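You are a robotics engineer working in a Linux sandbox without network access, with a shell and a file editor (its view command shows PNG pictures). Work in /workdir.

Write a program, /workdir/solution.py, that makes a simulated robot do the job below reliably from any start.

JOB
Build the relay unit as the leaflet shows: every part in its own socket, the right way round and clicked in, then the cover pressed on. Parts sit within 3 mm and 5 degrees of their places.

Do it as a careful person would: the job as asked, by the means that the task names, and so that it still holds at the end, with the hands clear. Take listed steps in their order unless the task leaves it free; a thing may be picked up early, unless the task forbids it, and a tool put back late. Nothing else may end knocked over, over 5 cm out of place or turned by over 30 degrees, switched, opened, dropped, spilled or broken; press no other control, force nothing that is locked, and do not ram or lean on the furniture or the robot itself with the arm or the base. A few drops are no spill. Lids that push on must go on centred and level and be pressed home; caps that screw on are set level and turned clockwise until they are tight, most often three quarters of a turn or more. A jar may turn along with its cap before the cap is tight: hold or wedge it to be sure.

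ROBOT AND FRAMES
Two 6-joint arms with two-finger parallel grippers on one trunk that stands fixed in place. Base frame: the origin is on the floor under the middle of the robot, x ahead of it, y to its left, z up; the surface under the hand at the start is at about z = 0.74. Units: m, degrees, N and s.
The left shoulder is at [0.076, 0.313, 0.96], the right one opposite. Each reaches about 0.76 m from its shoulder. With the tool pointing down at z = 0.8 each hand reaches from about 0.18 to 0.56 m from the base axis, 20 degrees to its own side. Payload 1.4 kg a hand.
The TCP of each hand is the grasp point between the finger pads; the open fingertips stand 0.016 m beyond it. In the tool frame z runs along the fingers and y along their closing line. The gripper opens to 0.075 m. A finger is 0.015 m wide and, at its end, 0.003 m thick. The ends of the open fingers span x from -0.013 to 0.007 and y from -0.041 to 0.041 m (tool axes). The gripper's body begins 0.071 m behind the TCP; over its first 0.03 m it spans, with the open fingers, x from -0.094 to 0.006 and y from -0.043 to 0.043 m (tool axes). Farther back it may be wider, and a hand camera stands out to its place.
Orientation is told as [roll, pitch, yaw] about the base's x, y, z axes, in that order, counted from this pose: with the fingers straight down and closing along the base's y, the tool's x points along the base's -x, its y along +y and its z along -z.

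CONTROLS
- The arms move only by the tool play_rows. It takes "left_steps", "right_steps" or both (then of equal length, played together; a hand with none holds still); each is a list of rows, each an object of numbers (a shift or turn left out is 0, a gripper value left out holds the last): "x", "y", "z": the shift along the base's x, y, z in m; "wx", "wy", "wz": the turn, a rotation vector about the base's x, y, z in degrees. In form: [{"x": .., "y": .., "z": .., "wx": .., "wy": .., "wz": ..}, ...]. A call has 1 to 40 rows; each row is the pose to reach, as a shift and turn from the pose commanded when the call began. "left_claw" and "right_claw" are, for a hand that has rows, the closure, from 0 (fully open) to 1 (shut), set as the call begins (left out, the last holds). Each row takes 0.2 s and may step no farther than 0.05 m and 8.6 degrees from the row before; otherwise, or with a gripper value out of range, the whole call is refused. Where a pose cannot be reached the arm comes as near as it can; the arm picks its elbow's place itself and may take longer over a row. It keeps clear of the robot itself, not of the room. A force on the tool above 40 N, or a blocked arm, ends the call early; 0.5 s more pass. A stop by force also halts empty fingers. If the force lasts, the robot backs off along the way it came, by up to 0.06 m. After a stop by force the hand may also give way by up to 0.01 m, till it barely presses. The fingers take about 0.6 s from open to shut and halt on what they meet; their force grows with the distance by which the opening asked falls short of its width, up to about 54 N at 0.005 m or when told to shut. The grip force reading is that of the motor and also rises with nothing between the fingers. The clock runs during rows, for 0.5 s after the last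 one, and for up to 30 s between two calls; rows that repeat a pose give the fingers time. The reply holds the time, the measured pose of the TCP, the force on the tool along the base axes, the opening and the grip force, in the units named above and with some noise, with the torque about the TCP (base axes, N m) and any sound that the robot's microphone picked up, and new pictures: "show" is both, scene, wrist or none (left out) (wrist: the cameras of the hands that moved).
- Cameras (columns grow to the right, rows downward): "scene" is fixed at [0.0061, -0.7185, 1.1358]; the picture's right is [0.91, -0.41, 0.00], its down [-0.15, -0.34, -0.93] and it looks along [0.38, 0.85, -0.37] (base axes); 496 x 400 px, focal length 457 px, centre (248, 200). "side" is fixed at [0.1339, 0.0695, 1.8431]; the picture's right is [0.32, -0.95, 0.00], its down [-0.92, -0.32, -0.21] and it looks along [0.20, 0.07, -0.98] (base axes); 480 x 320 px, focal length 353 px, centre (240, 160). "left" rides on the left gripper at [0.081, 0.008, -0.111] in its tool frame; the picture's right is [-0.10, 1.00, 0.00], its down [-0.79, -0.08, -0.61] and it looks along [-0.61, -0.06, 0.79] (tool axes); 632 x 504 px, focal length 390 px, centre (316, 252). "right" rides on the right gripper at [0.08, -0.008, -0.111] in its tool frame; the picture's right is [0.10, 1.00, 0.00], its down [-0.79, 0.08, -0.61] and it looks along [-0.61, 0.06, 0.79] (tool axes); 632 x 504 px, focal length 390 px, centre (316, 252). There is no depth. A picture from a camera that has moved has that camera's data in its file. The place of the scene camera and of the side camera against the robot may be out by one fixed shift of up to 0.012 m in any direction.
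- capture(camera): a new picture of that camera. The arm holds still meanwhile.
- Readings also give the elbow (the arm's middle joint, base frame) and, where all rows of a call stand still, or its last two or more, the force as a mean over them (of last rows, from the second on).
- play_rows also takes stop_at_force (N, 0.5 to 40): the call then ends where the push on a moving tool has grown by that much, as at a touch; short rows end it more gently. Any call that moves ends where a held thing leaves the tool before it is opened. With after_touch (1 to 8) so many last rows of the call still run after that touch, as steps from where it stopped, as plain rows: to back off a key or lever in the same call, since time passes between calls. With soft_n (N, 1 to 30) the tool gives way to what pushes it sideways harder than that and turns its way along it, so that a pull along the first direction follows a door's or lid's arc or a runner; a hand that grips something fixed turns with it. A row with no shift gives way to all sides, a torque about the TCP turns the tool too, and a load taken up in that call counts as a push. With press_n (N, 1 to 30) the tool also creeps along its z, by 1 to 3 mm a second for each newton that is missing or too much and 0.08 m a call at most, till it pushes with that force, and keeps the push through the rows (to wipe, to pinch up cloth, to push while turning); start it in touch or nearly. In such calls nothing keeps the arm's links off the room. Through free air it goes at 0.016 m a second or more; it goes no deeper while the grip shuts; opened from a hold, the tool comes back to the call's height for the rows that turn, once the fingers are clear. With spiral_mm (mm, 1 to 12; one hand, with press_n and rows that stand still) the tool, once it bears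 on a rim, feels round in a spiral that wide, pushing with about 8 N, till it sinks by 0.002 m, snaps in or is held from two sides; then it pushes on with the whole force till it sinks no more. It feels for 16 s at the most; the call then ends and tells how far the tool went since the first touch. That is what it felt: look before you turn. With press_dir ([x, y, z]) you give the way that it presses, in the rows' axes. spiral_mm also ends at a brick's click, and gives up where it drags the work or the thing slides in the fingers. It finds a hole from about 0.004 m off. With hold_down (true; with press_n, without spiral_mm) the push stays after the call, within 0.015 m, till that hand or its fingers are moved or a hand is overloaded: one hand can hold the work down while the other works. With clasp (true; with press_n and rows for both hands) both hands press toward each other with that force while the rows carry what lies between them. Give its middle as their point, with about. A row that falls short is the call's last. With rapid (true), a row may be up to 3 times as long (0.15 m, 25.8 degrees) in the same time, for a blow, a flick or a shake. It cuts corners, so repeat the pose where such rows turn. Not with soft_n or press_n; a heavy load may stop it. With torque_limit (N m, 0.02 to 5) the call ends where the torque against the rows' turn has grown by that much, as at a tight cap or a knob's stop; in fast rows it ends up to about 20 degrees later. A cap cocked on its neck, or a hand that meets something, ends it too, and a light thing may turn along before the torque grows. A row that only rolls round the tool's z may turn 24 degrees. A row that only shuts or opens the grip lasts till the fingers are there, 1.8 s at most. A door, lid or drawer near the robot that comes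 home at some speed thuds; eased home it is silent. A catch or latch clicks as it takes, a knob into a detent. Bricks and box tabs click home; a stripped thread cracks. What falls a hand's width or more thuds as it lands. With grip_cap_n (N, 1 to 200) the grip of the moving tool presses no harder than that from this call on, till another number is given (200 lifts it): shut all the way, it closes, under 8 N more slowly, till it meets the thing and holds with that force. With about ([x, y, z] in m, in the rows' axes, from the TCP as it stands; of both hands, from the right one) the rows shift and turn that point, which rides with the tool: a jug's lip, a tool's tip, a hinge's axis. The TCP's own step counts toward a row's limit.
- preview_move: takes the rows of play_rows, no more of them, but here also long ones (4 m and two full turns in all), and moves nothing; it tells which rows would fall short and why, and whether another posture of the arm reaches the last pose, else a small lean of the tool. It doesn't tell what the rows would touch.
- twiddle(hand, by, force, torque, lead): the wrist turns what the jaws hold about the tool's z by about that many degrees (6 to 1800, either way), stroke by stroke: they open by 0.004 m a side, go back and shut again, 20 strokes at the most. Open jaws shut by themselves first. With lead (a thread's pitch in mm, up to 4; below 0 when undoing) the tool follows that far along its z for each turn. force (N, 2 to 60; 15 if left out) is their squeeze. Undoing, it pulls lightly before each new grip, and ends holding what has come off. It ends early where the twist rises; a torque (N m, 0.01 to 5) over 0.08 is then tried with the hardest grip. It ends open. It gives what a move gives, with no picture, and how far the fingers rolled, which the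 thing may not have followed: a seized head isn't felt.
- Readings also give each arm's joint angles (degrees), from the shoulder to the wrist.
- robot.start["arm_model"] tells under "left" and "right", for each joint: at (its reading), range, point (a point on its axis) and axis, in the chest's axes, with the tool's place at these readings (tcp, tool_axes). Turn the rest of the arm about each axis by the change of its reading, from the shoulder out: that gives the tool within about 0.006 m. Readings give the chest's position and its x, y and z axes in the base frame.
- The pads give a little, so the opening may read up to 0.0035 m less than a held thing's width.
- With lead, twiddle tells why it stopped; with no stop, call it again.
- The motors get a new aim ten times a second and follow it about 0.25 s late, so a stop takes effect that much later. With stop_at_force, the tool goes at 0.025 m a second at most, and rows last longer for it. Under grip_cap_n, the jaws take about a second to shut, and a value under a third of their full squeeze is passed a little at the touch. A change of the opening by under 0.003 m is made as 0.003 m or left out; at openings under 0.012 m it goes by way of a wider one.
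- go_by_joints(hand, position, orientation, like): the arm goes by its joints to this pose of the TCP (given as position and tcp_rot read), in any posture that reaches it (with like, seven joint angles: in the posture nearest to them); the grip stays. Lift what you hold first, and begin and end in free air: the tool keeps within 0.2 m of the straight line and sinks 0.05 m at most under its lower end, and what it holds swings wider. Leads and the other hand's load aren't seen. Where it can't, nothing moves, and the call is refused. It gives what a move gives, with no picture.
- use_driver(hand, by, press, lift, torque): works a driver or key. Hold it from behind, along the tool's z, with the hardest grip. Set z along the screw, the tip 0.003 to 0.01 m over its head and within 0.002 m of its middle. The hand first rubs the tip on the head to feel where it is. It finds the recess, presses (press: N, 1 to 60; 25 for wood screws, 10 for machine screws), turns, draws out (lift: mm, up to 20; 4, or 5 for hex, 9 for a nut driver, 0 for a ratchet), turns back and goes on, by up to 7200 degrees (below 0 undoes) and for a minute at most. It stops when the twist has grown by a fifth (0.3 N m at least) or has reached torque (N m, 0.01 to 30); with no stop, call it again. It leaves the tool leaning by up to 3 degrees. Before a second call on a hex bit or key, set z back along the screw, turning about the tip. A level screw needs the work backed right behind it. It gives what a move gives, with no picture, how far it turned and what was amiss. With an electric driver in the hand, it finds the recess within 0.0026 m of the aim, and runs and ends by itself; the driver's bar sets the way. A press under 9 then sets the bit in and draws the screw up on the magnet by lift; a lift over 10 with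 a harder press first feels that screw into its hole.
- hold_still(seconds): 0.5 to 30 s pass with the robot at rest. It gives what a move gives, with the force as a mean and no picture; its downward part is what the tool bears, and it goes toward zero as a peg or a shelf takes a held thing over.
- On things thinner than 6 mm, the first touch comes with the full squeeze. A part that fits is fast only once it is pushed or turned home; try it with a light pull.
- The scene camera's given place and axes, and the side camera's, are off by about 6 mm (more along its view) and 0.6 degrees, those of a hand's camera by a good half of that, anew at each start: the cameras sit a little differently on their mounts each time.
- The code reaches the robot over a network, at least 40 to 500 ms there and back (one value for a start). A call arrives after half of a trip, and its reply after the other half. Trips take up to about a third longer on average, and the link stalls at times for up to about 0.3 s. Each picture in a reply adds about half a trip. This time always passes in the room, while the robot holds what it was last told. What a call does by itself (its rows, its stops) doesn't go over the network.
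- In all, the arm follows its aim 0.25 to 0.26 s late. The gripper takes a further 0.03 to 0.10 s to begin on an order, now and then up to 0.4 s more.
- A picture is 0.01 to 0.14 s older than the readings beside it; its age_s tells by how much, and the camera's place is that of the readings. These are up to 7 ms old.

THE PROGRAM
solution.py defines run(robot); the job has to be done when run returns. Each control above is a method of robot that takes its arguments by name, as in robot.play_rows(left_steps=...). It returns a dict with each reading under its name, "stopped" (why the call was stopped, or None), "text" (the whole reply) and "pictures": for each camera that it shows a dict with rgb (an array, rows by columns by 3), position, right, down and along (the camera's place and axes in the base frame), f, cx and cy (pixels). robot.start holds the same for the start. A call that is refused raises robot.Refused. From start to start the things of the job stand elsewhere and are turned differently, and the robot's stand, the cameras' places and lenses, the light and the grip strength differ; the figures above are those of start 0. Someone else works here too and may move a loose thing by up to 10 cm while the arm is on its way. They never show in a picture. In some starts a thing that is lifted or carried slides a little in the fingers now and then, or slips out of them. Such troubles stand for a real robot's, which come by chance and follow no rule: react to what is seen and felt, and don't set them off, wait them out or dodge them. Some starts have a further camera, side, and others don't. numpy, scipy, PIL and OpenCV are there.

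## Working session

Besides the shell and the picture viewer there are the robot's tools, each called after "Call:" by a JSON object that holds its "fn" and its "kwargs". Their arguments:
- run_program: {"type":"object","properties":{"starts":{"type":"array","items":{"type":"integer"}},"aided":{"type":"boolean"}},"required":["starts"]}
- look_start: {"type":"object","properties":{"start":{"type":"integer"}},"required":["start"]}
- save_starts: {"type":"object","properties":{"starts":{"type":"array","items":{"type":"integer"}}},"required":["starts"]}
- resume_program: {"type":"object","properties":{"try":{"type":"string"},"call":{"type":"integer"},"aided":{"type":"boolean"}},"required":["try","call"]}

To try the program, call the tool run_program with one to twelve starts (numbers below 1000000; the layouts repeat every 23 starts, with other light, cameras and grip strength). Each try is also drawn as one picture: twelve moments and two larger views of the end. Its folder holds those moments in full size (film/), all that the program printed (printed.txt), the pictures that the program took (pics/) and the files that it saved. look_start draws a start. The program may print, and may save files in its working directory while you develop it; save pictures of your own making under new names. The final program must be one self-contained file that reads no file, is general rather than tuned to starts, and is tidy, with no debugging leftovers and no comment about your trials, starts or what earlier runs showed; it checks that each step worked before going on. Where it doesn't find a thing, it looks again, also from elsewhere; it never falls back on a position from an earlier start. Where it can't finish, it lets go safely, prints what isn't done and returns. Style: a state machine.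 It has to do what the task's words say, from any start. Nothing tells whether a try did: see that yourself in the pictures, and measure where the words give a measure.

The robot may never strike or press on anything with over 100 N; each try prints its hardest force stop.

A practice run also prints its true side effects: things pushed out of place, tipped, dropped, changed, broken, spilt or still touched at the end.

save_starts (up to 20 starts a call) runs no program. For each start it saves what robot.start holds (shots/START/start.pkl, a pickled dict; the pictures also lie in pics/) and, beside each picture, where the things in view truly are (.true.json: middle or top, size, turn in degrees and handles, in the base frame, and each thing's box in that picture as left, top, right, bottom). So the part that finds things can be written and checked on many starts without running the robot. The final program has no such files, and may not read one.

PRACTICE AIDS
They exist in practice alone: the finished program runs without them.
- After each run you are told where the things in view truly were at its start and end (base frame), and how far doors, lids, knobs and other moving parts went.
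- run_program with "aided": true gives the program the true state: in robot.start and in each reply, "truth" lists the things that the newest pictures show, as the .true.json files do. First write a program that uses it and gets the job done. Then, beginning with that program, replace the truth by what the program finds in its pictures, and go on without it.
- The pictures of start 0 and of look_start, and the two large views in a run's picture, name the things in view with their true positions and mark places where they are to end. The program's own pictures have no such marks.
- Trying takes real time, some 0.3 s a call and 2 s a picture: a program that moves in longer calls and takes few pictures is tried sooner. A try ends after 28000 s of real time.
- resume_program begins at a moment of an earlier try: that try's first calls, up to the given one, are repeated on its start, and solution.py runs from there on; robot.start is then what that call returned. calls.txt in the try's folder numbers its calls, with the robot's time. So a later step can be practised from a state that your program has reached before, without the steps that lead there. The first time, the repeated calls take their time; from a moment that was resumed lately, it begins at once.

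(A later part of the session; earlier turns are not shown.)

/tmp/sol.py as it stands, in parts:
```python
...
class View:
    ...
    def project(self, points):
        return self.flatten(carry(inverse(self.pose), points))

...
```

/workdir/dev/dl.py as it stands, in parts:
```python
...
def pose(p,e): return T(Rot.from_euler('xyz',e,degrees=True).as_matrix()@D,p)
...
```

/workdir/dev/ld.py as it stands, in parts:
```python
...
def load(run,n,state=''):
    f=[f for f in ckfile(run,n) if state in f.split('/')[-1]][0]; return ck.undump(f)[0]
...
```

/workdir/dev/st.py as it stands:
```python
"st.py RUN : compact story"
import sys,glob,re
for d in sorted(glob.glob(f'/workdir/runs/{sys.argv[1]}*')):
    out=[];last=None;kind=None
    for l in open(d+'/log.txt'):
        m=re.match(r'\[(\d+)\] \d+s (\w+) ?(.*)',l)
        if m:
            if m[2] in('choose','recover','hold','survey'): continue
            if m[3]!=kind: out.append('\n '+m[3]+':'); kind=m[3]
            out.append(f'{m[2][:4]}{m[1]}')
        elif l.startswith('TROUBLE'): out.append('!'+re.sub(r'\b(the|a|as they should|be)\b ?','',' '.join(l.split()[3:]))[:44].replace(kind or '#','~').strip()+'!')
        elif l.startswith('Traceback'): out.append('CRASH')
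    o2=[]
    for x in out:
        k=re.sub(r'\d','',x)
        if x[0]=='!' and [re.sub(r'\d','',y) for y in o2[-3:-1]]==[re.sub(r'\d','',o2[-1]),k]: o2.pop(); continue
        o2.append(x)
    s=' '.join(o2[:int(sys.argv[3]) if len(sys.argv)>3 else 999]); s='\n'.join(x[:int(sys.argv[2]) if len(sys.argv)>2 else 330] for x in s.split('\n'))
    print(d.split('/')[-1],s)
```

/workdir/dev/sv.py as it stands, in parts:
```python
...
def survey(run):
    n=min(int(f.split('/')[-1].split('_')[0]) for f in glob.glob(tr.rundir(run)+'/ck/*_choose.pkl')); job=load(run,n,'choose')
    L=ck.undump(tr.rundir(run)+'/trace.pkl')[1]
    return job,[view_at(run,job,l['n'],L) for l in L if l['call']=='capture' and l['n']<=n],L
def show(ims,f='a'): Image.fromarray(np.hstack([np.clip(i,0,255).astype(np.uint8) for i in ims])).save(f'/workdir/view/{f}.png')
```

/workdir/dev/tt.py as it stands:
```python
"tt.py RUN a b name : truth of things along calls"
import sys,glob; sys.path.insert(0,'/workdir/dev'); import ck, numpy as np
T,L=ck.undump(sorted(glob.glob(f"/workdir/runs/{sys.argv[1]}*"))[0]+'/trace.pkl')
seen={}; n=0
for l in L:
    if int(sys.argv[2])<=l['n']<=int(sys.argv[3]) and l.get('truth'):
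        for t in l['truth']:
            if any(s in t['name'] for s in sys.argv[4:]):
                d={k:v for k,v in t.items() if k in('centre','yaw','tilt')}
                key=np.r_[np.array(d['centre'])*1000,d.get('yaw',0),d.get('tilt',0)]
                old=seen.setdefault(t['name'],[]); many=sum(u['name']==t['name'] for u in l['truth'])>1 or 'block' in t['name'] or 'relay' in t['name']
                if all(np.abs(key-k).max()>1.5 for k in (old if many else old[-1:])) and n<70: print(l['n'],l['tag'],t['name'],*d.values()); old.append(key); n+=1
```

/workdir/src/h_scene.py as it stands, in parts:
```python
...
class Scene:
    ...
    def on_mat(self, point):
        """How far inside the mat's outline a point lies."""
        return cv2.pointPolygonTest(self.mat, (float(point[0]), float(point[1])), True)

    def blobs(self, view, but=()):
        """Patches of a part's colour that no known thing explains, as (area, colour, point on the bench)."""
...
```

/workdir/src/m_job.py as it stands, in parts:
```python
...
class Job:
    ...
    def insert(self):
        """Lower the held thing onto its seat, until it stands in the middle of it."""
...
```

```bash
cd /workdir; cat src/j_plan.py
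```

```text
from i_reach import *

# ----------------------------------------------------------------------------- choosing grasps

LEAST_OPENING = 12.5


class Grasps:
    """Ways to hold a thing: the tool's pose in its frame, the number of the grip, its width, touch and cost."""

    def __init__(self, kind, pose, grip):
        self.kind, self.pose, self.grip = kind, pose, grip
        self.width, self.touch, self.cost = np.zeros(len(grip)), np.zeros((len(grip), 3)), np.zeros(len(grip))
        for number, (axis, solid) in enumerate(kind.grips):
            own, size = grip == number, solid.high - solid.low
            counts = np.where(np.arange(3) == axis, 1, np.clip(np.round(size), 3, 40)).astype(int)
            face = solid.low + size * (np.argwhere(np.ones(counts)) + 0.5) / counts
            x, _, z = np.moveaxis(carry_all(inverses(pose[own]), face), -1, 0)
            pad = np.clip(np.min([15.8 - z, 7.5 - x, (x + 17.3 - 0.89 * z) * 0.76, z + 12], 0) / 1.5, 0, 1) + 1e-9
            area = pad.mean(1) * size.prod() / size[axis]
            self.width[own], self.touch[own] = size[axis], pad @ face / pad.sum(1, keepdims=True)
            self.cost[own] = (35 if kind.small else 150) / area

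    def __getitem__(self, index):
        some = copy.copy(self)
        for name in ("pose", "grip", "width", "touch", "cost"):
            setattr(some, name, getattr(self, name)[index])
        return some

    def opened(self, by):
        return np.clip(self.width + by, LEAST_OPENING, OPEN)


@functools.lru_cache(maxsize=None)
def grasps_of(kind):
    poses, grips = [], []
    for number, (axis, solid) in enumerate(kind.grips):
        size, first, second = solid.high - solid.low, (axis + 1) % 3, (axis + 2) % 3
        counts = np.where(np.arange(3) == axis, 1, np.clip(np.round(size / 3.2), 2, 8) + 1).astype(int)
        tips = np.array(list(itertools.product(*(np.linspace(low, high, count) if count > 1 else [(low + high) / 2]
                                                 for low, high, count in zip(solid.low, solid.high, counts)))))
        for angle, flip in itertools.product(range(0, 360, 15), (0, 180)):
            rot = (spin(axis, angle) @ frame(np.eye(3)[:, [second, axis, first]]) @ spin(2, flip))[:3, :3]
            poses += [frame(rot, tip - rot @ TIP) for tip in tips]
            grips += [number] * len(tips)
    grasps = Grasps(kind, np.array(poses), np.array(grips))
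    grasps = grasps[grasps.cost < 1.8]
    skin = np.concatenate([solid.skin(3 if kind.small else 8) for solid in kind.solids])
    room = [gripper_distance(carry_all(inverses(some.pose), skin), some.width + 2.2).min(1)
            for some in (grasps[i:i + 200] for i in range(0, len(grasps.cost), 200))]
    return grasps[np.concatenate(room) > 1.0]


def way_out(poses):
    """The direction in which the tool leaves a thing on the bench: between upward and backward."""
    return unit(UP - poses[..., :3, 2])


def pair_room(giver, takers, least):
    """How far two grippers stay from each other while one takes a thing over, if that is more than least."""
    local = inverse(giver.pose) @ takers.pose
    room = np.where(local[:, 2, 2] < 0.65, 8.0, 0.0)
    for theirs, own, gap in ((0, 9, 0), (0, 0, 0), (8, 0, 0), (0, 9, 12), (8, 0, -12), (0, 9, 30), (8, 0, -30)):
        left = np.nonzero(room >= least)[0]
        poses = shift(z=max(-gap, 0)) @ local[left] @ shift(z=-max(gap, 0))
        widths = takers[left].opened(own) if own else takers.width[left]
        width = giver.opened(theirs) if theirs else giver.width
        gaps = gripper_distance(gripper_points(poses, widths), width) - CLOUD_PLAY
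        if gap == 0:
            gaps = np.minimum(gaps, gripper_distance(gripper_points(inverses(poses), width), widths) - CLOUD_PLAY)
        room[left] = np.minimum(room[left], gaps.min(1, initial=8.0))
    return room


class Plan:
    """An arm's grasp of a thing, the state that follows, the pose to bring the thing to, and the other arm's grasp."""

    def __init__(self, cost=np.inf, arm=None, grasp=None, state=None, pose=None, taker=None):
        self.cost, self.arm, self.grasp, self.state, self.pose, self.taker = cost, arm, grasp, state, pose, taker


class Planner:
    """Finds the cheapest way to get one thing into its seat.

    It shuns the failures, which are (arm, tool's pose) pairs; with less care it takes narrower margins.
    """

    HAND_OVER, SET_DOWN, DETOUR = 1.5, 2.5, 9.0
    MEETING_TURNS = np.array([spin(2, yaw) @ spin(0, roll) @ spin(1, pitch) for yaw in range(-45, 46, 15)
                              for roll in range(-45, 46, 15) for pitch in range(0, 360, 15)])

    def __init__(self, scene, arms, thing, seat, failures, care):
        self.scene, self.arms, self.kind, self.seat = scene, arms, thing.kind, seat
        self.failures, self.care = failures, care
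        self.solids = FURNITURE + scene.solids([thing])
        self.grasps = grasps_of(self.kind)
        self.known = {}

    def remember(self, key, make):
            self.known[key] = make()

    def shunned(self, arm, poses):
        return sum(3 * np.exp(-(np.linalg.norm(poses[:, :3, 3] - pose[:3, 3], axis=1) / 60) ** 2
                              - np.square(poses[:, :3, :3] - pose[:3, :3]).sum((1, 2)) / 0.3)
                   for name, pose in self.failures if name == arm.name)

    def posture(self, arm, poses, backs):
        """Cost of the arm's posture and of its camera's view, at poses and on the way there."""
        eye = unit(poses[:, :3, :3] @ (inverse(arm.mount)[:3, 3] - TIP))
        costs = np.maximum(arm.strain(poses, self.care), arm.strain(moved(poses, backs), self.care) / 2)
        costs += 14 * np.maximum(0.65 - eye[:, 2], 0) ** 2 + self.shunned(arm, poses)
        return np.where(poses[:, 2, 2] < -0.5, costs + 2.5 * (1 + poses[:, 2, 2]), np.inf)

    def pick_costs(self, arm, pose, grasps, lying=None):
        """Cost of taking the thing from a pose, or of setting it down there, by each grasp, and how far to open.

        If it is lying otherwise, the closing fingers have to turn it into that pose.
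        """
        poses, spans = pose @ grasps.pose, grasps.width
        if lying is not None:
            spans = 2 * np.abs(carry_all(inverses(poses) @ lying, self.kind.skin)[..., 1]).max(1)
        costs, openings = self.posture(arm, poses, 30 * way_out(poses)) + grasps.cost, np.zeros(len(poses))
        solids = self.solids + [solid.at(pose if lying is None else lying) for solid in self.kind.solids]
        good = np.nonzero(np.isfinite(costs))[0]
        costs[good] += tight(arm.room(moved(poses[good], 2.2 * UP), grasps.width[good], self.solids, 6.0), 1.2) / 2
        good = np.nonzero(np.isfinite(costs))[0]
        extra = np.full(len(good), np.inf)
        for by in (14, 9, 6):
            some = np.nonzero(extra > (4 / by) ** 2)[0]
            places, opened = poses[good[some]], np.clip(spans[good[some]] + by, LEAST_OPENING, OPEN)
            rooms = [arm.room(moved(places, 2.2 * UP + gap * way_out(places)), opened, solids, 6.0) for gap in (0, 14)]
            cost = tight(np.minimum(*rooms), 1.2) / 2 + (4 / by) ** 2
            better = cost < extra[some]
            extra[some[better]], openings[good[some[better]]] = cost[better], opened[better]
        costs[good] += extra
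        return costs, openings

    def place_costs(self, arm, grasps):
        """Cost of putting the thing into its seat by each grasp, and the seat's twin that has this cost."""
        table = []
        for twin in self.kind.twins:
            poses = self.seat @ twin @ grasps.pose
            lever = np.linalg.norm(grasps.touch[:, :2], axis=1) / (0.4 * self.kind.radius)
            costs = self.posture(arm, poses, (self.kind.depth + 22) * UP) + grasps.cost + lever ** 2
            costs += np.maximum(arm.softness(poses) - 4.2, 0) ** 2
            for openings, lift in ((grasps.width, 0), (grasps.opened(6), 0), (grasps.opened(6), 14)):
                good = np.nonzero(np.isfinite(costs))[0]
                room = arm.room(moved(poses[good], lift * UP), openings[good], self.solids, 8.0)
                costs[good] += tight(room, 1.2, self.care) / 2
            table.append(costs)
        return np.min(table, 0), np.argmin(table, 0)

    def meeting(self, arm, giver, taker):
        """Cost and pose of the thing at which the other arm can take it over."""
        other = self.arms[OTHER[arm.name]]
        across = unit(SIDE[arm.name] * (taker.pose[:3, 2] - giver.pose[:3, 2]))
        square = unit(np.cross(across, giver.pose[:3, 0] + 0.3 * giver.pose[:3, 1]))
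        turns = self.MEETING_TURNS @ frame([square, across, np.cross(square, across)]) @ shift(*-self.kind.shape.middle)
        poses = np.concatenate([shift(x, y, TABLE + z) @ turns for x, y, z in (
            (330, 0, 80), (330, 0, 130), (330, 0, 190), (400, 0, 130), (340, 70, 130), (340, -70, 130))])
        costs = (poses[:, 2, 3] - TABLE) / 400
        for hand, grasp, back in ((arm, giver, 0), (other, taker, 0), (arm, giver, 50), (other, taker, 60)):
            good = np.nonzero(np.isfinite(costs))[0]
            costs[good] += hand.strain(poses[good] @ grasp.pose @ shift(z=-back)) / 2
        good = np.argsort(costs)[:min(250, np.isfinite(costs).sum())]
        if len(good) == 0:
            return np.inf, None
        own, theirs = poses[good] @ giver.pose, poses[good] @ taker.pose
        room = np.min([arm.room(own, giver.opened(8), self.solids, 40), other.room(theirs, taker.opened(9), self.solids, 40),
                       clearance(carry_all(poses[good], self.kind.skin), 0.0, self.solids, 40),
                       limb_room(arm, own, other, theirs)], 0)
        costs = costs[good] + tight(room, 14) / 2
        return costs.min(), poses[good[costs.argmin()]]

    def takers(self, arm):
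        """Grasps by which an arm can insert the thing, and their costs."""
        def make():
            costs = self.place_costs(arm, self.grasps)[0]
            chosen = varied(self.grasps, costs, 300, 3.0)
            return self.grasps[chosen], costs[chosen]

        return self.remember(arm.name, make)

    def hand_over(self, arm, grasp):
        """The cheapest hand-overs from a grasp, as (cost without the meeting, taker) pairs; the cameras' rays should cross."""
        def make():
            other = self.arms[OTHER[arm.name]]
            takers, costs = self.takers(other)
            own, theirs = (unit((poses @ inverse(hand.mount))[..., :3, 3] - self.kind.shape.middle)
                           for hand, poses in ((arm, grasp.pose), (other, takers.pose)))
            room = pair_room(grasp, takers, 1.3 * self.care)
            costs = costs + self.HAND_OVER + 1.5 * tight(room, 1.3, self.care) + 2 * (theirs @ own) ** 4
            return [(costs[k], takers[k]) for k in varied(takers, costs, 5, 1e3)]

        return self.remember((arm.name, np.round(grasp.pose, 2).tobytes()), make)

    def onward(self, starts, best):
        """The cheapest plan that inserts or hands over, for (arm, grasps, costs so far) triples, if it beats best."""
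        pairs = []
        for arm, grasps, costs in starts:
            ends, twins = self.place_costs(arm, grasps)
            i = np.argmin(costs + ends)
            if costs[i] + ends[i] < best.cost:
                best = Plan(costs[i] + ends[i], arm, grasps[i], "insert", self.seat @ self.kind.twins[twins[i]])
        for arm, grasps, costs in starts:
            least = self.takers(self.arms[OTHER[arm.name]])[1].min(initial=np.inf) + self.HAND_OVER
            for i in varied(grasps, costs, 120, 3.0):
                if costs[i] + least < min([best.cost] + [pair.cost + 1 for pair in pairs]):
                    pairs += [Plan(costs[i] + cost, arm, grasps[i], "hand over", None, taker)
                              for cost, taker in self.hand_over(arm, grasps[i])]
        for plan in sorted(pairs, key=lambda pair: pair.cost)[:60]:
            if plan.cost + 0.3 < best.cost:
                key = (plan.arm.name, np.round(np.r_[plan.grasp.pose[:3, :3], plan.taker.pose[:3, :3]] * 9).astype(int).tobytes())
                cost, _ = self.remember(key, lambda: self.meeting(plan.arm, plan.grasp, plan.taker))
                plan.cost += cost
                best = min(best, plan, key=lambda one: one.cost)
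        return best

    def picks(self, pose, lying=None):
        """For each arm that can take the thing from a pose: the arm, its grasps and their costs."""
        def make():
            some = self.grasps[(pose @ self.grasps.pose)[:, 2, 2] < -0.5]
            tips = gripper_points(pose @ some.pose, some.width)[:, CLOUD[:, 2] > 12, 2].min(1)
            rise = np.maximum(carry(pose, self.kind.skin)[:, 2].min() - tips, 0)
            upward = pose[2, :3] - (some.pose[:, :3, 1] @ pose[2, :3])[:, None] * some.pose[:, :3, 1]
            some = Grasps(self.kind, moved(some.pose, rise[:, None] * upward), some.grip)
            return some[some.cost < 5]

        grasps, starts = self.remember(np.round(pose[2, :3] + 2, 4).tobytes(), make), []
        for arm in self.arms.values():
            costs = self.pick_costs(arm, pose, grasps, lying)[0]
            good = np.isfinite(costs)
            if good.any():
                starts.append((arm, grasps[good], costs[good]))
        return starts

    def least_cost(self):
        return min(self.takers(arm)[1].min(initial=np.inf) for arm in self.arms.values())

    def rough_pick(self, pose):
        """The cheapest pick that only serves to move the thing; the fingers may turn it, into the plan's pose."""
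        best, level = Plan(), levelled(self.kind, pose, range(6))
        for degrees in (0, 10, -10, 20, -20, 30, -30):
            square = turned(self.kind, level, spin(2, degrees)[:3, :3])
            for arm, grasps, costs in self.picks(square, pose):
                axes = np.array([axis for axis, _ in self.kind.grips])[grasps.grip]
                slope = np.degrees(np.arcsin(np.abs(pose[2, axes])))
                costs = costs + (degrees / 12) ** 2 + (slope / 12) ** 2 + self.least_cost() + self.DETOUR
                best = min(best, Plan(costs.min(), arm, grasps[costs.argmin()], "move", square), key=lambda plan: plan.cost)
        return best

    def pulls(self, pose):
        """Shifts along the bench that bring a part nearer and into the open, the best first."""
        points, middle = carry(pose, self.kind.skin), carry(pose, self.kind.shape.middle)
        pulls = np.array([spin(2, angle)[:3, 0] * mm for angle in range(0, 360, 20) for mm in (24, 40, 60, 85, 110)])
        swept = points + UP * (1.5 + max(0, TABLE - points[:, 2].min()))
        obstacles, shares = self.solids[len(FURNITURE):], np.linspace(0.1, 1, 10)
        free = np.min([clearance(swept + share * pulls[:, None], 0.0, obstacles, 5.0) for share in shares], 0) > 0
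        reach = np.min([np.linalg.norm((middle + pulls - shoulder(name))[:, :2], axis=1) for name in SIDE], 0)
        room = np.min([clearance(swept + pulls[:, None], 0.0, [solid for solid in obstacles if solid.high[2] > middle[2]], 16.0),
                       [self.scene.on_mat(point) - 10 for point in middle + pulls]], 0)
        costs = (np.maximum(reach - 470, 0) + np.maximum(310 - middle[0] - pulls[:, 0], 0)) / 20
        costs += (16 - room) / 8 + np.linalg.norm(pulls, axis=1) / 150
        return sorted(zip(costs[free], pulls[free]), key=lambda pair: pair[0])

    def drag(self, pose):
        """The cheapest way to rake a part elsewhere with the shut fingers, as (arm, tool's pose, pull), or None.

        The fingertips go down behind the part, or else on its far edge, or else on its top.
        """
        points, middle = carry(pose, self.kind.skin), carry(pose, self.kind.shape.middle)
        own, line = [solid.at(pose) for solid in self.kind.solids], middle + np.arange(25, 0, -0.25)[:, None] * UP
        top, low = line[np.argmax(clearance(line[:, None], 0.0, own, 1.0) < 0.5), 2], points[:, 2].min()
        grid = np.array(list(itertools.product(range(-40, 41, 10), [*range(-24, 40, 8), *range(40, 60, 2)], range(-110, 111, 10))))
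        best, pulls = (np.inf, None), self.pulls(pose)[:30]
        for arm in self.arms.values():
            x, y, _ = middle - shoulder(arm.name)
            turns = spins(2, math.degrees(math.atan2(y, x)) + grid[:, 0]) @ spins(1, 180 - grid[:, 1]) @ spins(2, grid[:, 2])
            turns = moved(turns, -np.c_[(turns[:, :3, :3] @ TIP)[:, :2], gripper_points(turns, 0)[:, CLOUD[:, 2] > 12, 2].min(1)])
            poses = moved(turns, np.r_[middle[:2], top])
            good = np.nonzero(np.isfinite(arm.strain(poses, 0.3)))[0]
            good = good[arm.room(poses[good], 0, self.solids, 8.0) > 1.5]
            turns, slants = turns[good[::len(good) // 400 + 1]], np.abs(grid[good[::len(good) // 400 + 1], 1])
            for base, pull in pulls:
                extent = ((middle - points) @ unit(pull)).max()
                for extra, back, height in ((0, extent + 7, low + 3), (0.5, extent + 2, max(top - 3, low + 3)), (1.5, 0, top)):
                    if base + extra > best[0]:
                        break
                    poses = moved(turns, np.r_[(middle - back * unit(pull))[:2], height])
                    stations = [poses, moved(poses, pull / 2), moved(poses, pull), moved(poses, 12 * UP)]
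                    costs = np.max([arm.strain(places, 0.3) for places in stations], 0) / 3 + slants / 60
                    costs += base + extra + self.shunned(arm, poses)
                    good = np.nonzero(costs < best[0])[0]
                    rooms = [arm.room(places[good], 0, self.solids, 8.0) for places in stations]
                    rooms += [arm.room(moved(places[good], (low + 1 - height) * UP), 0, self.solids[len(FURNITURE):], 8.0)
                              for places in stations[1:3]]
                    costs = costs[good] + tight(np.min(rooms, 0), 1.5) / 2
                    if costs.min(initial=np.inf) < best[0]:
                        best = (costs.min(), (arm, poses[good[costs.argmin()]], pull))
        return best[1]

    def free_spots(self):
        """Places on the mat, within easy reach of both arms or of one, that have room round them."""
        points = np.array([(x, y, TABLE + 4) for x in range(280, 461, 15) for y in range(-330, 331, 15)
                           if self.scene.on_mat((x, y)) > 25 + self.kind.radius / 2], float)
        room = clearance(points[:, None], self.kind.radius, self.solids[len(FURNITURE):], 45.0)
        spots = []
        for x, y in ((310, 0), (350, 130), (350, -130)):
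            costs = tight(room, 6) + (45 - room) / 25 + (np.hypot(points[:, 0] - x, points[:, 1] - y) / 110) ** 2
            if np.isfinite(costs).any() and all(np.linalg.norm(points[costs.argmin()] - spot) > 50 for spot in spots):
                spots.append(points[costs.argmin()])
        return spots

    def resting_places(self):
        """Poses to set the thing down in: the board askew on the housing's rim, anything else on the mat."""
        if self.kind is BOARD:
            return [self.seat @ shift(z=8.1) @ spin(2, side * yaw) for yaw in (45, 70, 90, 110, 135) for side in (-1, 1)]
        poses = []
        for spot, stand, yaw in itertools.product(self.free_spots(), self.kind.stands, range(0, 360, 30)):
            pose = spin(2, yaw) @ RESTING[stand] @ shift(*-self.kind.shape.middle)
            poses.append(shift(spot[0], spot[1], TABLE - carry(pose, self.kind.shape.points)[:, 2].min()) @ pose)
        return poses

    def set_downs(self, starts, best):
        """The cheapest plan that sets the thing down to be taken anew, if it beats best."""
        options = []
        for pose in self.resting_places():
            for arm, grasps, costs in starts:
                chosen = varied(grasps, np.where((pose @ grasps.pose)[:, 2, 2] < -0.5, costs, np.inf), 25)
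                if len(chosen):
                    totals = costs[chosen] + self.pick_costs(arm, pose, grasps[chosen])[0] / 2 + self.SET_DOWN
                    options.append(Plan(totals.min(), arm, grasps[chosen[totals.argmin()]], "set down", pose))
        least = self.least_cost() + 0.5
        for plan in sorted(options, key=lambda option: option.cost)[:60]:
            if plan.cost + least < best.cost:
                rest = self.onward(self.picks(plan.pose), Plan(best.cost - plan.cost))
                if rest.arm:
                    plan.cost += rest.cost
                    best = plan
        return best

    def plan(self, starts):
        best = self.set_downs(starts, self.onward(starts, Plan()))
        if best.state == "hand over":
            best.pose = self.meeting(best.arm, best.grasp, best.taker)[1]
        return best


def varied(grasps, costs, count, cell=6.0):
    """Numbers of the cheapest grasps, the best first, of which no two have the same turn and nearly the same place."""
    order = np.argsort(costs)[:np.isfinite(costs).sum()]
    keys = np.c_[np.round(grasps.pose[order, :3, 1:3].reshape(-1, 6) * 9), np.round(grasps.touch[order] / cell)]
    return order[np.sort(np.unique(keys, axis=0, return_index=True)[1])[:count]]
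```

```bash
cd /workdir; python dev/st.py 040_start13 170 | head -80; cat dev/sv.py; cat dev/ld.py
```

```text
040_start13 
 board: insp32 pick34 inse45 push59 rele62 
 orange relay: insp66 pick69 hand80 inse99 push115 rele118 
 blue relay: insp121 pick124 hand135 inse157 push173 rele176 insp179 pick182 hand191 inse210 push220 rele223 
 orange relay: insp226 pick231 hand246 inse265 push273 rele277 
 red fuse: sear280 !no ~ is in sight! fini624
"survey views of a run, offline"
import sys; sys.path.insert(0,'/workdir/dev')
from ld import *
import tr,json
from PIL import Image
def view_at(run,job,n,L=None):
    L=L or ck.undump(tr.rundir(run)+'/trace.pkl')[1]
    rgb,j=tr.picture(run,n,None); cap=[l for l in L if l['n']==n][0]; arm=copy.copy(job.arms[cap['kw']['camera']])
    r=[l for l in L if l['n']<n and l['call']!='capture'][-1]; name=arm.name
    roll,pitch,yaw=r[name+'_tcp_rot']; reading=shift(*1000*np.array(r[name+'_position']))@spin(2,yaw)@spin(1,pitch)@spin(0,roll)@spin(1,180)
    v=View(dict(rgb=rgb,f=j['f'],cx=j['cx'],cy=j['cy']),None); v.hand,v.mount,v.joints,v.number=name,arm.mount,joints_for(name,reading),n
    v.blockers=[(fingers_shape(round(2000*r[name+'_opening'])/2),arm.mount),(PALM,arm.mount)]; job.scene.place_views([v])
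    if not balance(v): v.gain=arm.gain
    return v
def survey(run):
    n=min(int(f.split('/')[-1].split('_')[0]) for f in glob.glob(tr.rundir(run)+'/ck/*_choose.pkl')); job=load(run,n,'choose')
    L=ck.undump(tr.rundir(run)+'/trace.pkl')[1]
    return job,[view_at(run,job,l['n'],L) for l in L if l['call']=='capture' and l['n']<=n],L
def show(ims,f='a'): Image.fromarray(np.hstack([np.clip(i,0,255).astype(np.uint8) for i in ims])).save(f'/workdir/view/{f}.png')
"load a checkpoint offline"
import sys,glob,time; sys.path.insert(0,'/workdir/dev'); import ck
from m_job import *
np.set_printoptions(precision=1,suppress=True,linewidth=170)
def ckfile(run,n):
    d=sorted(glob.glob(f'/workdir/runs/{run}*'))[0]; return glob.glob(f'{d}/ck/{n}_*.pkl')
def load(run,n,state=''):
    f=[f for f in ckfile(run,n) if state in f.split('/')[-1]][0]; return ck.undump(f)[0]
def why(job,arm,goal):
    rig=job.rig; other=rig.other(arm); solids=rig.solids(arm)+[STRAY_THINGS]; start=arm.tool
    print('start',start[:3,3],arm.joints(start),'goal',goal[:3,3],arm.joints(goal),'other',other.tool[:3,3])
    for c in arm.courses(start,goal)[:5]:
        p=c(np.linspace(0,1,13)); j=arm.joints(p)
        print(' room',arm.room(p,arm.opening,solids,30),'load',arm.load_room(p,solids,30).min(),'oth',arm.room_to(other,p).min(),'lim',((j>LOW_LIMIT-2)&(j<HIGH_LIMIT+2)).all(0)*1)
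```

```bash
cd /workdir; ls runs/040_start13 | head -20; ls runs/040_start13/pics | wc -l; python dev/tt.py 040_start13 0 624 fuse | head -30; python - <<'E'
import json
for f in ['shots/13/pics/000_scene.true.json']:
    t=json.load(open(f))
    for x in (t if isinstance(t,list) else t['things']):
        if 'fuse' in x.get('name','') or 'nest' in x.get('name','') or 'mat' in x.get('name',''): print(x)
E
```

```text
calls.txt
ck
film
film.png
log.txt
pics
printed.txt
solution.py
trace.pkl
550
1 survey red fuse [0.326, 0.009, 0.742] -116.0 90
1 survey yellow fuse [0.647, 0.017, 0.742] -96.0 90
1 survey blue fuse [0.537, -0.153, 0.742] 18.0 90
1 survey green fuse [0.314, -0.092, 0.742] -7.0 90
{'name': 'red fuse', 'centre': [0.326, 0.009, 0.742], 'size': [0.019, 0.005, 0.019], 'yaw': -116.0, 'tilt': 90, 'foot_top_z': [0.74, 0.745], 'box': [182, 232, 192, 237]}
{'name': 'yellow fuse', 'centre': [0.647, 0.017, 0.742], 'size': [0.019, 0.005, 0.019], 'yaw': -96.0, 'tilt': 90, 'foot_top_z': [0.74, 0.745], 'box': [321, 220, 330, 225]}
{'name': 'blue fuse', 'centre': [0.537, -0.153, 0.742], 'size': [0.019, 0.005, 0.019], 'yaw': 18.0, 'tilt': 90, 'foot_top_z': [0.74, 0.745], 'box': [300, 254, 312, 261]}
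{'name': 'green fuse', 'centre': [0.314, -0.092, 0.742], 'size': [0.019, 0.005, 0.019], 'yaw': -7.0, 'tilt': 90, 'foot_top_z': [0.74, 0.745], 'box': [181, 252, 191, 258]}
```

```bash
cd /workdir; cat src/g_parts.py; cat dev/ph.py
```

```text
from f_bench import *

# ----------------------------------------------------------------------------- recognising the small parts

EDGE_WORTH = 60.0
# For paints without a colour: least and most brightness, play in tint (fixed and by brightness), weight.
NEUTRAL = {"black": (0, 78, 14, 0.0, 0.6), "white": (115, 300, 4, 0.11, 0.5), "metal": (50, 300, 4, 0.2, 0.3),
           "fin": (70, 300, 4, 0.16, 0.4), "shade": (0, 170, 6, 0.16, 0.4)}


def soft(x):
    return 0.5 + 0.5 * np.tanh(x / 2)


def grey_and_tint(rgb):
    """Brightness and the two components of colour."""
    red, green, blue = np.moveaxis(np.asarray(rgb, np.float32), -1, 0)
    return (red + green + blue) / 3, (2 * red - green - blue) * 0.408, (green - blue) * 0.707


def likeness(rgb, paint):
    """How much colours look like a paint in some light, from 0 to 1."""
    grey, u, v = grey_and_tint(rgb)
    if paint in NEUTRAL:
        low, high, play, share, _ = NEUTRAL[paint]
        tint = (u * u + v * v) / (play + share * grey) ** 2
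        return soft((grey - low + 20) / 10) * soft((high - grey) / 10) * np.exp(-0.5 * tint)
    level, a, b = grey_and_tint(PAINT[paint])
    size = math.hypot(a, b)
    along, across = (u * a + v * b) / size, (v * a - u * b) / size
    if paint == "orange":
        across = across - np.clip(across, 0, 0.55 * soft((grey - 150) / 8) * np.abs(along))
    return np.exp(-0.5 * (across / (4 + 0.17 * np.abs(along))) ** 2) * soft((along - 8 - 0.3 * grey * size / level) / 4)


def expected_paints(view, things, window):
    """Number in PAINT of the paint that known things show at each pixel: -1 for none, -2 behind a blocker."""
    back, names = inverse(view.pose), list(PAINT)
    table = [names.index(paint) for shape, _ in things for paint in shape.paints]
    table += [-2] * sum(len(shape.paints) for shape, _ in view.blockers) + [-1]
    return np.array(table)[view.draw([(shape, back @ pose) for shape, pose in things] + view.blockers, window, 1)]


def widen(mask, by):
    return cv2.dilate(mask.astype(np.uint8), np.ones((2 * by + 1, 2 * by + 1), np.uint8)) > 0


class Evidence:
    """For each pixel round a spot of a view: how much more it looks like a paint than like the known things there."""

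    def __init__(self, view, middle, radius, things):
        distance = np.linalg.norm(middle - view.pose[:3, 3])
        self.view = view = view.shrunk(max(1, round(view.focal * radius / distance / 30)))
        self.area = (view.focal / max(carry(inverse(view.pose), middle)[2], 30.0)) ** 2
        self.spot, reach = view.project(middle), 1.7 * radius * math.sqrt(self.area) + 3
        low, high = np.clip([self.spot - reach, self.spot + reach], 0, view.size).astype(int)
        self.window, self.maps = (*low, *high), {}
        self.valid = (high - low > reach).all()
        if not self.valid:
            return
        self.rgb = view.smooth[low[1]:high[1], low[0]:high[0]] / view.gain.astype(np.float32)
        paints = expected_paints(view, things, self.window)
        self.free = ~widen(paints == -2, 1)
        rows, columns = np.indices(paints.shape)
        outside = np.hypot(columns + low[0] - self.spot[0], rows + low[1] - self.spot[1]) > 0.62 * reach
        self.usual = np.zeros(paints.shape, np.float32)
        self.shown = (self.free & ~outside).sum() / (math.pi * (0.62 * reach) ** 2)
        self.odd = ((paints == -1) & outside & (self.rgb[..., 2] < 1.1 * self.rgb[..., 0])).sum() / outside.sum()
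        for paint in np.unique(paints[self.free]):
            own = (paints == paint) & self.free
            samples, near = self.rgb[own & outside], widen(own, 2)
            if len(samples) < 5:
                samples = np.array([MAT if paint < 0 else list(PAINT.values())[paint]], np.float32)
            self.usual[near] = np.maximum(self.usual[near], self.alike(self.rgb[near], samples[::len(samples) // 24 + 1] + 1))

    @staticmethod
    def alike(colours, samples):
        """How well colours pass for the samples, in the same light or in a shadow."""
        dots, powers = colours @ samples.T, (samples ** 2).sum(1)
        scale = np.clip(dots / powers, 0.6, 1.08)
        gaps = (colours ** 2).sum(1, keepdims=True) - 2 * scale * dots + scale ** 2 * powers
        return np.minimum(1, 3 * (np.exp(-0.5 * gaps / 6 ** 2) * np.minimum(scale, 1) ** 3).mean(1))

    def of(self, paint):
        if paint == "mirror":
            return np.maximum(np.maximum(self.of("metal"), self.of("red") - 0.7), -0.5 * self.free)
        if paint not in self.maps:
            weight = NEUTRAL[paint][-1] if paint in NEUTRAL else 0.6
            self.maps[paint] = (np.log((weight * likeness(self.rgb, paint) + 0.03) / (self.usual + 0.03)) - 0.4) * self.free
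        return self.maps[paint]

    def layers(self, shape, pose, fine):
        """The shape's paints, and for each the share of every pixel that it covers."""
        paints = list(dict.fromkeys(shape.paints))
        faces = self.view.draw([(shape, inverse(self.view.pose) @ pose)], self.window, fine)
        table = np.eye(len(paints) + 1, len(paints), dtype=np.float32)[[paints.index(p) for p in shape.paints] + [-1]]
        return paints, cv2.resize(table[faces], self.free.shape[::-1], interpolation=cv2.INTER_AREA)

    def score(self, shape, pose):
        """Evidence for a shape at a pose, in square mm."""
        paints, layers = self.layers(shape, pose, 2)
        return sum((self.of(paint) * layers[..., i]).sum() for i, paint in enumerate(paints)) / self.area

    def slide(self, shape, pose):
        """The best score over level shifts of a shape, and the pose that has it."""
        paints, layers = self.layers(shape, pose, 1)
        left, top, width, height = cv2.boundingRect((layers.sum(2) > 0).astype(np.uint8))
        if width == 0:
            return -1e9, pose
        field = np.dstack([self.of(paint) for paint in paints]).astype(np.float32)
        scores = cv2.matchTemplate(field, layers[top:top + height, left:left + width], cv2.TM_CCORR)
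        _, score, _, spot = cv2.minMaxLoc(scores)
        middle = carry(pose, shape.middle)
        moved = self.view.ground(self.view.project(middle) + spot - (left, top), middle[2])
        return score / self.area, shift(*moved - middle) @ pose


def distinct(tried, count, degrees):
    """The best few of some (score, pose) pairs that differ in their turn."""
    kept = []
    for score, pose in sorted(tried, key=lambda pair: -pair[0]):
        if len(kept) < count and all(apart(pose, other)[1] > degrees for _, other in kept):
            kept.append((score, pose))
    return kept


def lying_poses(kind, evidence, floor, closely):
    """The likeliest ways in which a part lies at the evidence's spot; closely, it may also lean on something."""
    shape = kind.shape

    def attempt(rot):
        middle = evidence.view.ground(evidence.spot, floor - ((shape.points - shape.middle) @ rot[2]).min())
        return evidence.slide(shape, frame(rot, middle - rot @ shape.middle))

    def climb(best, axes, degrees):
        steps = [spin(axis, sign * degrees)[:3, :3] for axis in axes for sign in (-1, 1)]
        return max([best] + [attempt(step @ best[1][:3, :3]) for step in steps], key=lambda pair: pair[0])

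    turns = [(spin(2, yaw) @ face)[:3, :3] for number, face in enumerate(RESTING[:6 if len(kind.twins) == 1 else 4])
             for yaw in range(0, 360 // (len(kind.twins) if number < 2 else 1), 20)]
    flat = [climb(pair, [2], 7) for pair in distinct(map(attempt, turns), 12 if closely else 3, 25)]
    if not closely:
        return [pose for _, pose in flat]
    leaning = [max([attempt(pose[:3, :3] @ spin(axis, angle)[:3, :3]) for axis in range(3) if abs(pose[2, axis]) < 0.5
                    for angle in (-35, -18, 18, 35)], key=lambda pair: pair[0]) for _, pose in flat]
    leaning = [climb(climb(pair, range(3), 9), range(3), 5) for pair in distinct(leaning, 6, 20)]
    return [pose for _, pose in distinct(flat, 6, 20) + distinct(leaning, 5, 20)]


def about_middle(kind, pose, mm, degrees):
    """Covariance of a pose whose middle and turn are known to these deviations along and about the base's axes."""
    level = step_map(shift(*-carry(pose, kind.shape.middle)) @ pose)
    return level @ np.linalg.inv(stiffness(mm, degrees)) @ level.T


class Guess:
    """One way of explaining a part: its kind, its pose with covariance, and its evidence from the views so far."""

    def __init__(self, kind, pose, doubt):
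        self.kind, self.pose, self.doubt = kind, pose, doubt
        self.score, self.latest, self.quality = 0.0, 0.0, 0.0

    def same(self, other):
        return self.kind is other.kind and any(apart(self.pose @ twin, other.pose)[1] < 15 for twin in self.kind.twins)

    def follow(self, view, evidence, error, slide):
        """Take in a view whose camera is known to error mm."""
        shape = self.kind.shape
        doubt = self.doubt + about_middle(self.kind, self.pose, error, 0.4 * error)
        starts = [self.pose, evidence.slide(shape, self.pose)[1]] if slide else [self.pose]
        starts = starts[:1] if apart(starts[0], starts[-1])[0] < 1.5 else starts
        fits = [fit_pose(shape, start, [view], (6, 3, 2), self.pose, np.linalg.inv(doubt)) for start in starts]
        scores = [evidence.score(shape, fit.pose) + EDGE_WORTH * self.kind.radius * (fit.quality - 0.7) for fit in fits]
        fit = fits[int(np.argmax(scores))]
        self.pose, self.quality, self.latest = fit.pose, fit.quality, max(scores)
        self.score += self.latest
        self.doubt = np.linalg.inv(np.linalg.inv(doubt) + fit.info / 4)
        return self

"ph.py RUN : compare the scene's things with the truth at each choose"
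import sys,re; sys.path.insert(0,'/workdir/dev')
from ld import *
for d in sorted(glob.glob(f'/workdir/runs/{sys.argv[1]}*')):
    T,L=ck.undump(d+'/trace.pkl'); del T; seen=set(); print(d.split('/')[-1])
    fs=sorted((int(f.split('/')[-1].split('_')[0]),f) for f in glob.glob(d+'/ck/*_choose.pkl'))
    for i,(n,f) in enumerate(fs[:40]):
        job=ck.undump(f)[0]; tr=[t for l in L if l['n']<=n and l.get('truth') for t in l['truth']]
        for t in job.scene.things:
            if t.kind.name=='unit': continue
            c=[np.linalg.norm(np.array(q['centre'][:2])*1e3-t.middle[:2]) for q in tr if t.kind.name in q['name']]
            key=(t.kind.name,*np.round(t.middle[:2]/10))
            if min(c,default=999)>30 and key not in seen:
                seen.add(key); g=t.guesses[0] if hasattr(t,'guesses') else None
                print('  ',n,'phantom',t.kind.name,t.middle,g and f'q{g.quality:.2f} s{g.score:.0f} l{g.latest:.0f}')
            elif t.kind is SINK and key not in seen: seen.add(key); g=t.guesses[0]; print('  ',n,'true sink',t.middle,f'q{g.quality:.2f} s{g.score:.0f} l{g.latest:.0f}')
        if i==0:
            import collections; c=collections.Counter(s.kind.name for s in job.steps); c.subtract(t.kind.name for t in job.scene.things); print('   missing',[k for k,v in c.items() if v>0])
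```

```bash
cd /workdir; cat > /tmp/a.py <<'E'
import sys; sys.path.insert(0,'/workdir/dev')
from sv import *
run='040_start13'
job,views,L=survey(run)
sc=job.scene
P=np.array([326,9,743.])
print('on_mat',sc.on_mat(P), sc.mat.reshape(-1,2).round())
for t in sc.things: print(t.kind.name,t.middle)
ims=[]
for v in views:
    px=v.project(P)
    ins=0<px[0]<632 and 0<px[1]<504
    print(v.number,v.hand,px,np.linalg.norm(v.pose[:3,3]-P),[(round(a),c,p.round()) for a,c,p in sc.blobs(v) if np.linalg.norm((p-P)[:2])<40] if ins else '')
    if ins:
        im=cv2.copyMakeBorder(v.smooth,60,60,60,60,cv2.BORDER_CONSTANT)[int(px[1]):int(px[1])+120,int(px[0]):int(px[0])+120]
        ims.append(cv2.resize(im,None,fx=2.5,fy=2.5))
show(ims[:5])
E
python /tmp/a.py
```

```text
on_mat 78.61206230247547 [[ 858.  612.]
 [ 822.  646.]
 [ 520.  648.]
 [ 252.  648.]
 [ 250.  486.]
 [ 246. -192.]
 [ 246. -644.]
 [ 250. -648.]
 [ 538. -648.]
 [ 798. -644.]
 [ 858. -584.]]
board [338.8 226.3 769.2]
cover [ 327.5 -263.1  782. ]
terminal block [ 541.3 -235.5  758.4]
terminal block [312.7  61.2 750.3]
blue fuse [ 535.  -154.9  742.4]
blue relay [546.7 223.2 754.1]
heat sink [520.4 150.8 759.6]
orange relay [482.  415.9 746.6]
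orange relay [547.7 304.5 757.5]
radio module [615.2 361.9 756.6]
green fuse [311.3 -91.3 742.4]
terminal block [ 641.3 -212.5  746.8]
terminal block [ 623.9 -411.4  746.8]
yellow fuse [643.4  17.1 742.4]
blue relay [644.8 263.3 746.5]
4 right [ 934.5 -117.2] 518.6740588208907 
6 right [621.4 140.7] 451.12025318734953 [(125, 'red', array([319.,   3., 750.]))]
8 right [324.7 235.5] 397.4531563516949 []
10 right [522.4  18.7] 322.38962072363313 [(317, 'fin', array([326.,   5., 750.]))]
12 right [ 885.5 -163.3] 409.4613544661471 
14 right [1531.2 -668.5] 495.14700999755894 
16 right [760.9  41.3] 484.93479321937895 
20 left [-302.   -87.3] 506.8167375449224 
22 left [ 20.3 154.4] 442.9433599602083 [(172, 'red', array([318.,  16., 750.]))]
24 left [310.4 230.7] 396.9486579805317 []
26 left [119.6   6.3] 316.21423171248847 [(226, 'fin', array([328.,  11., 750.]))]
28 left [-249.5 -154. ] 399.56235155393074 
30 left [-848.4 -589.9] 478.49433474309797 
32 left [-122.9   66.2] 473.42735814772425 
```

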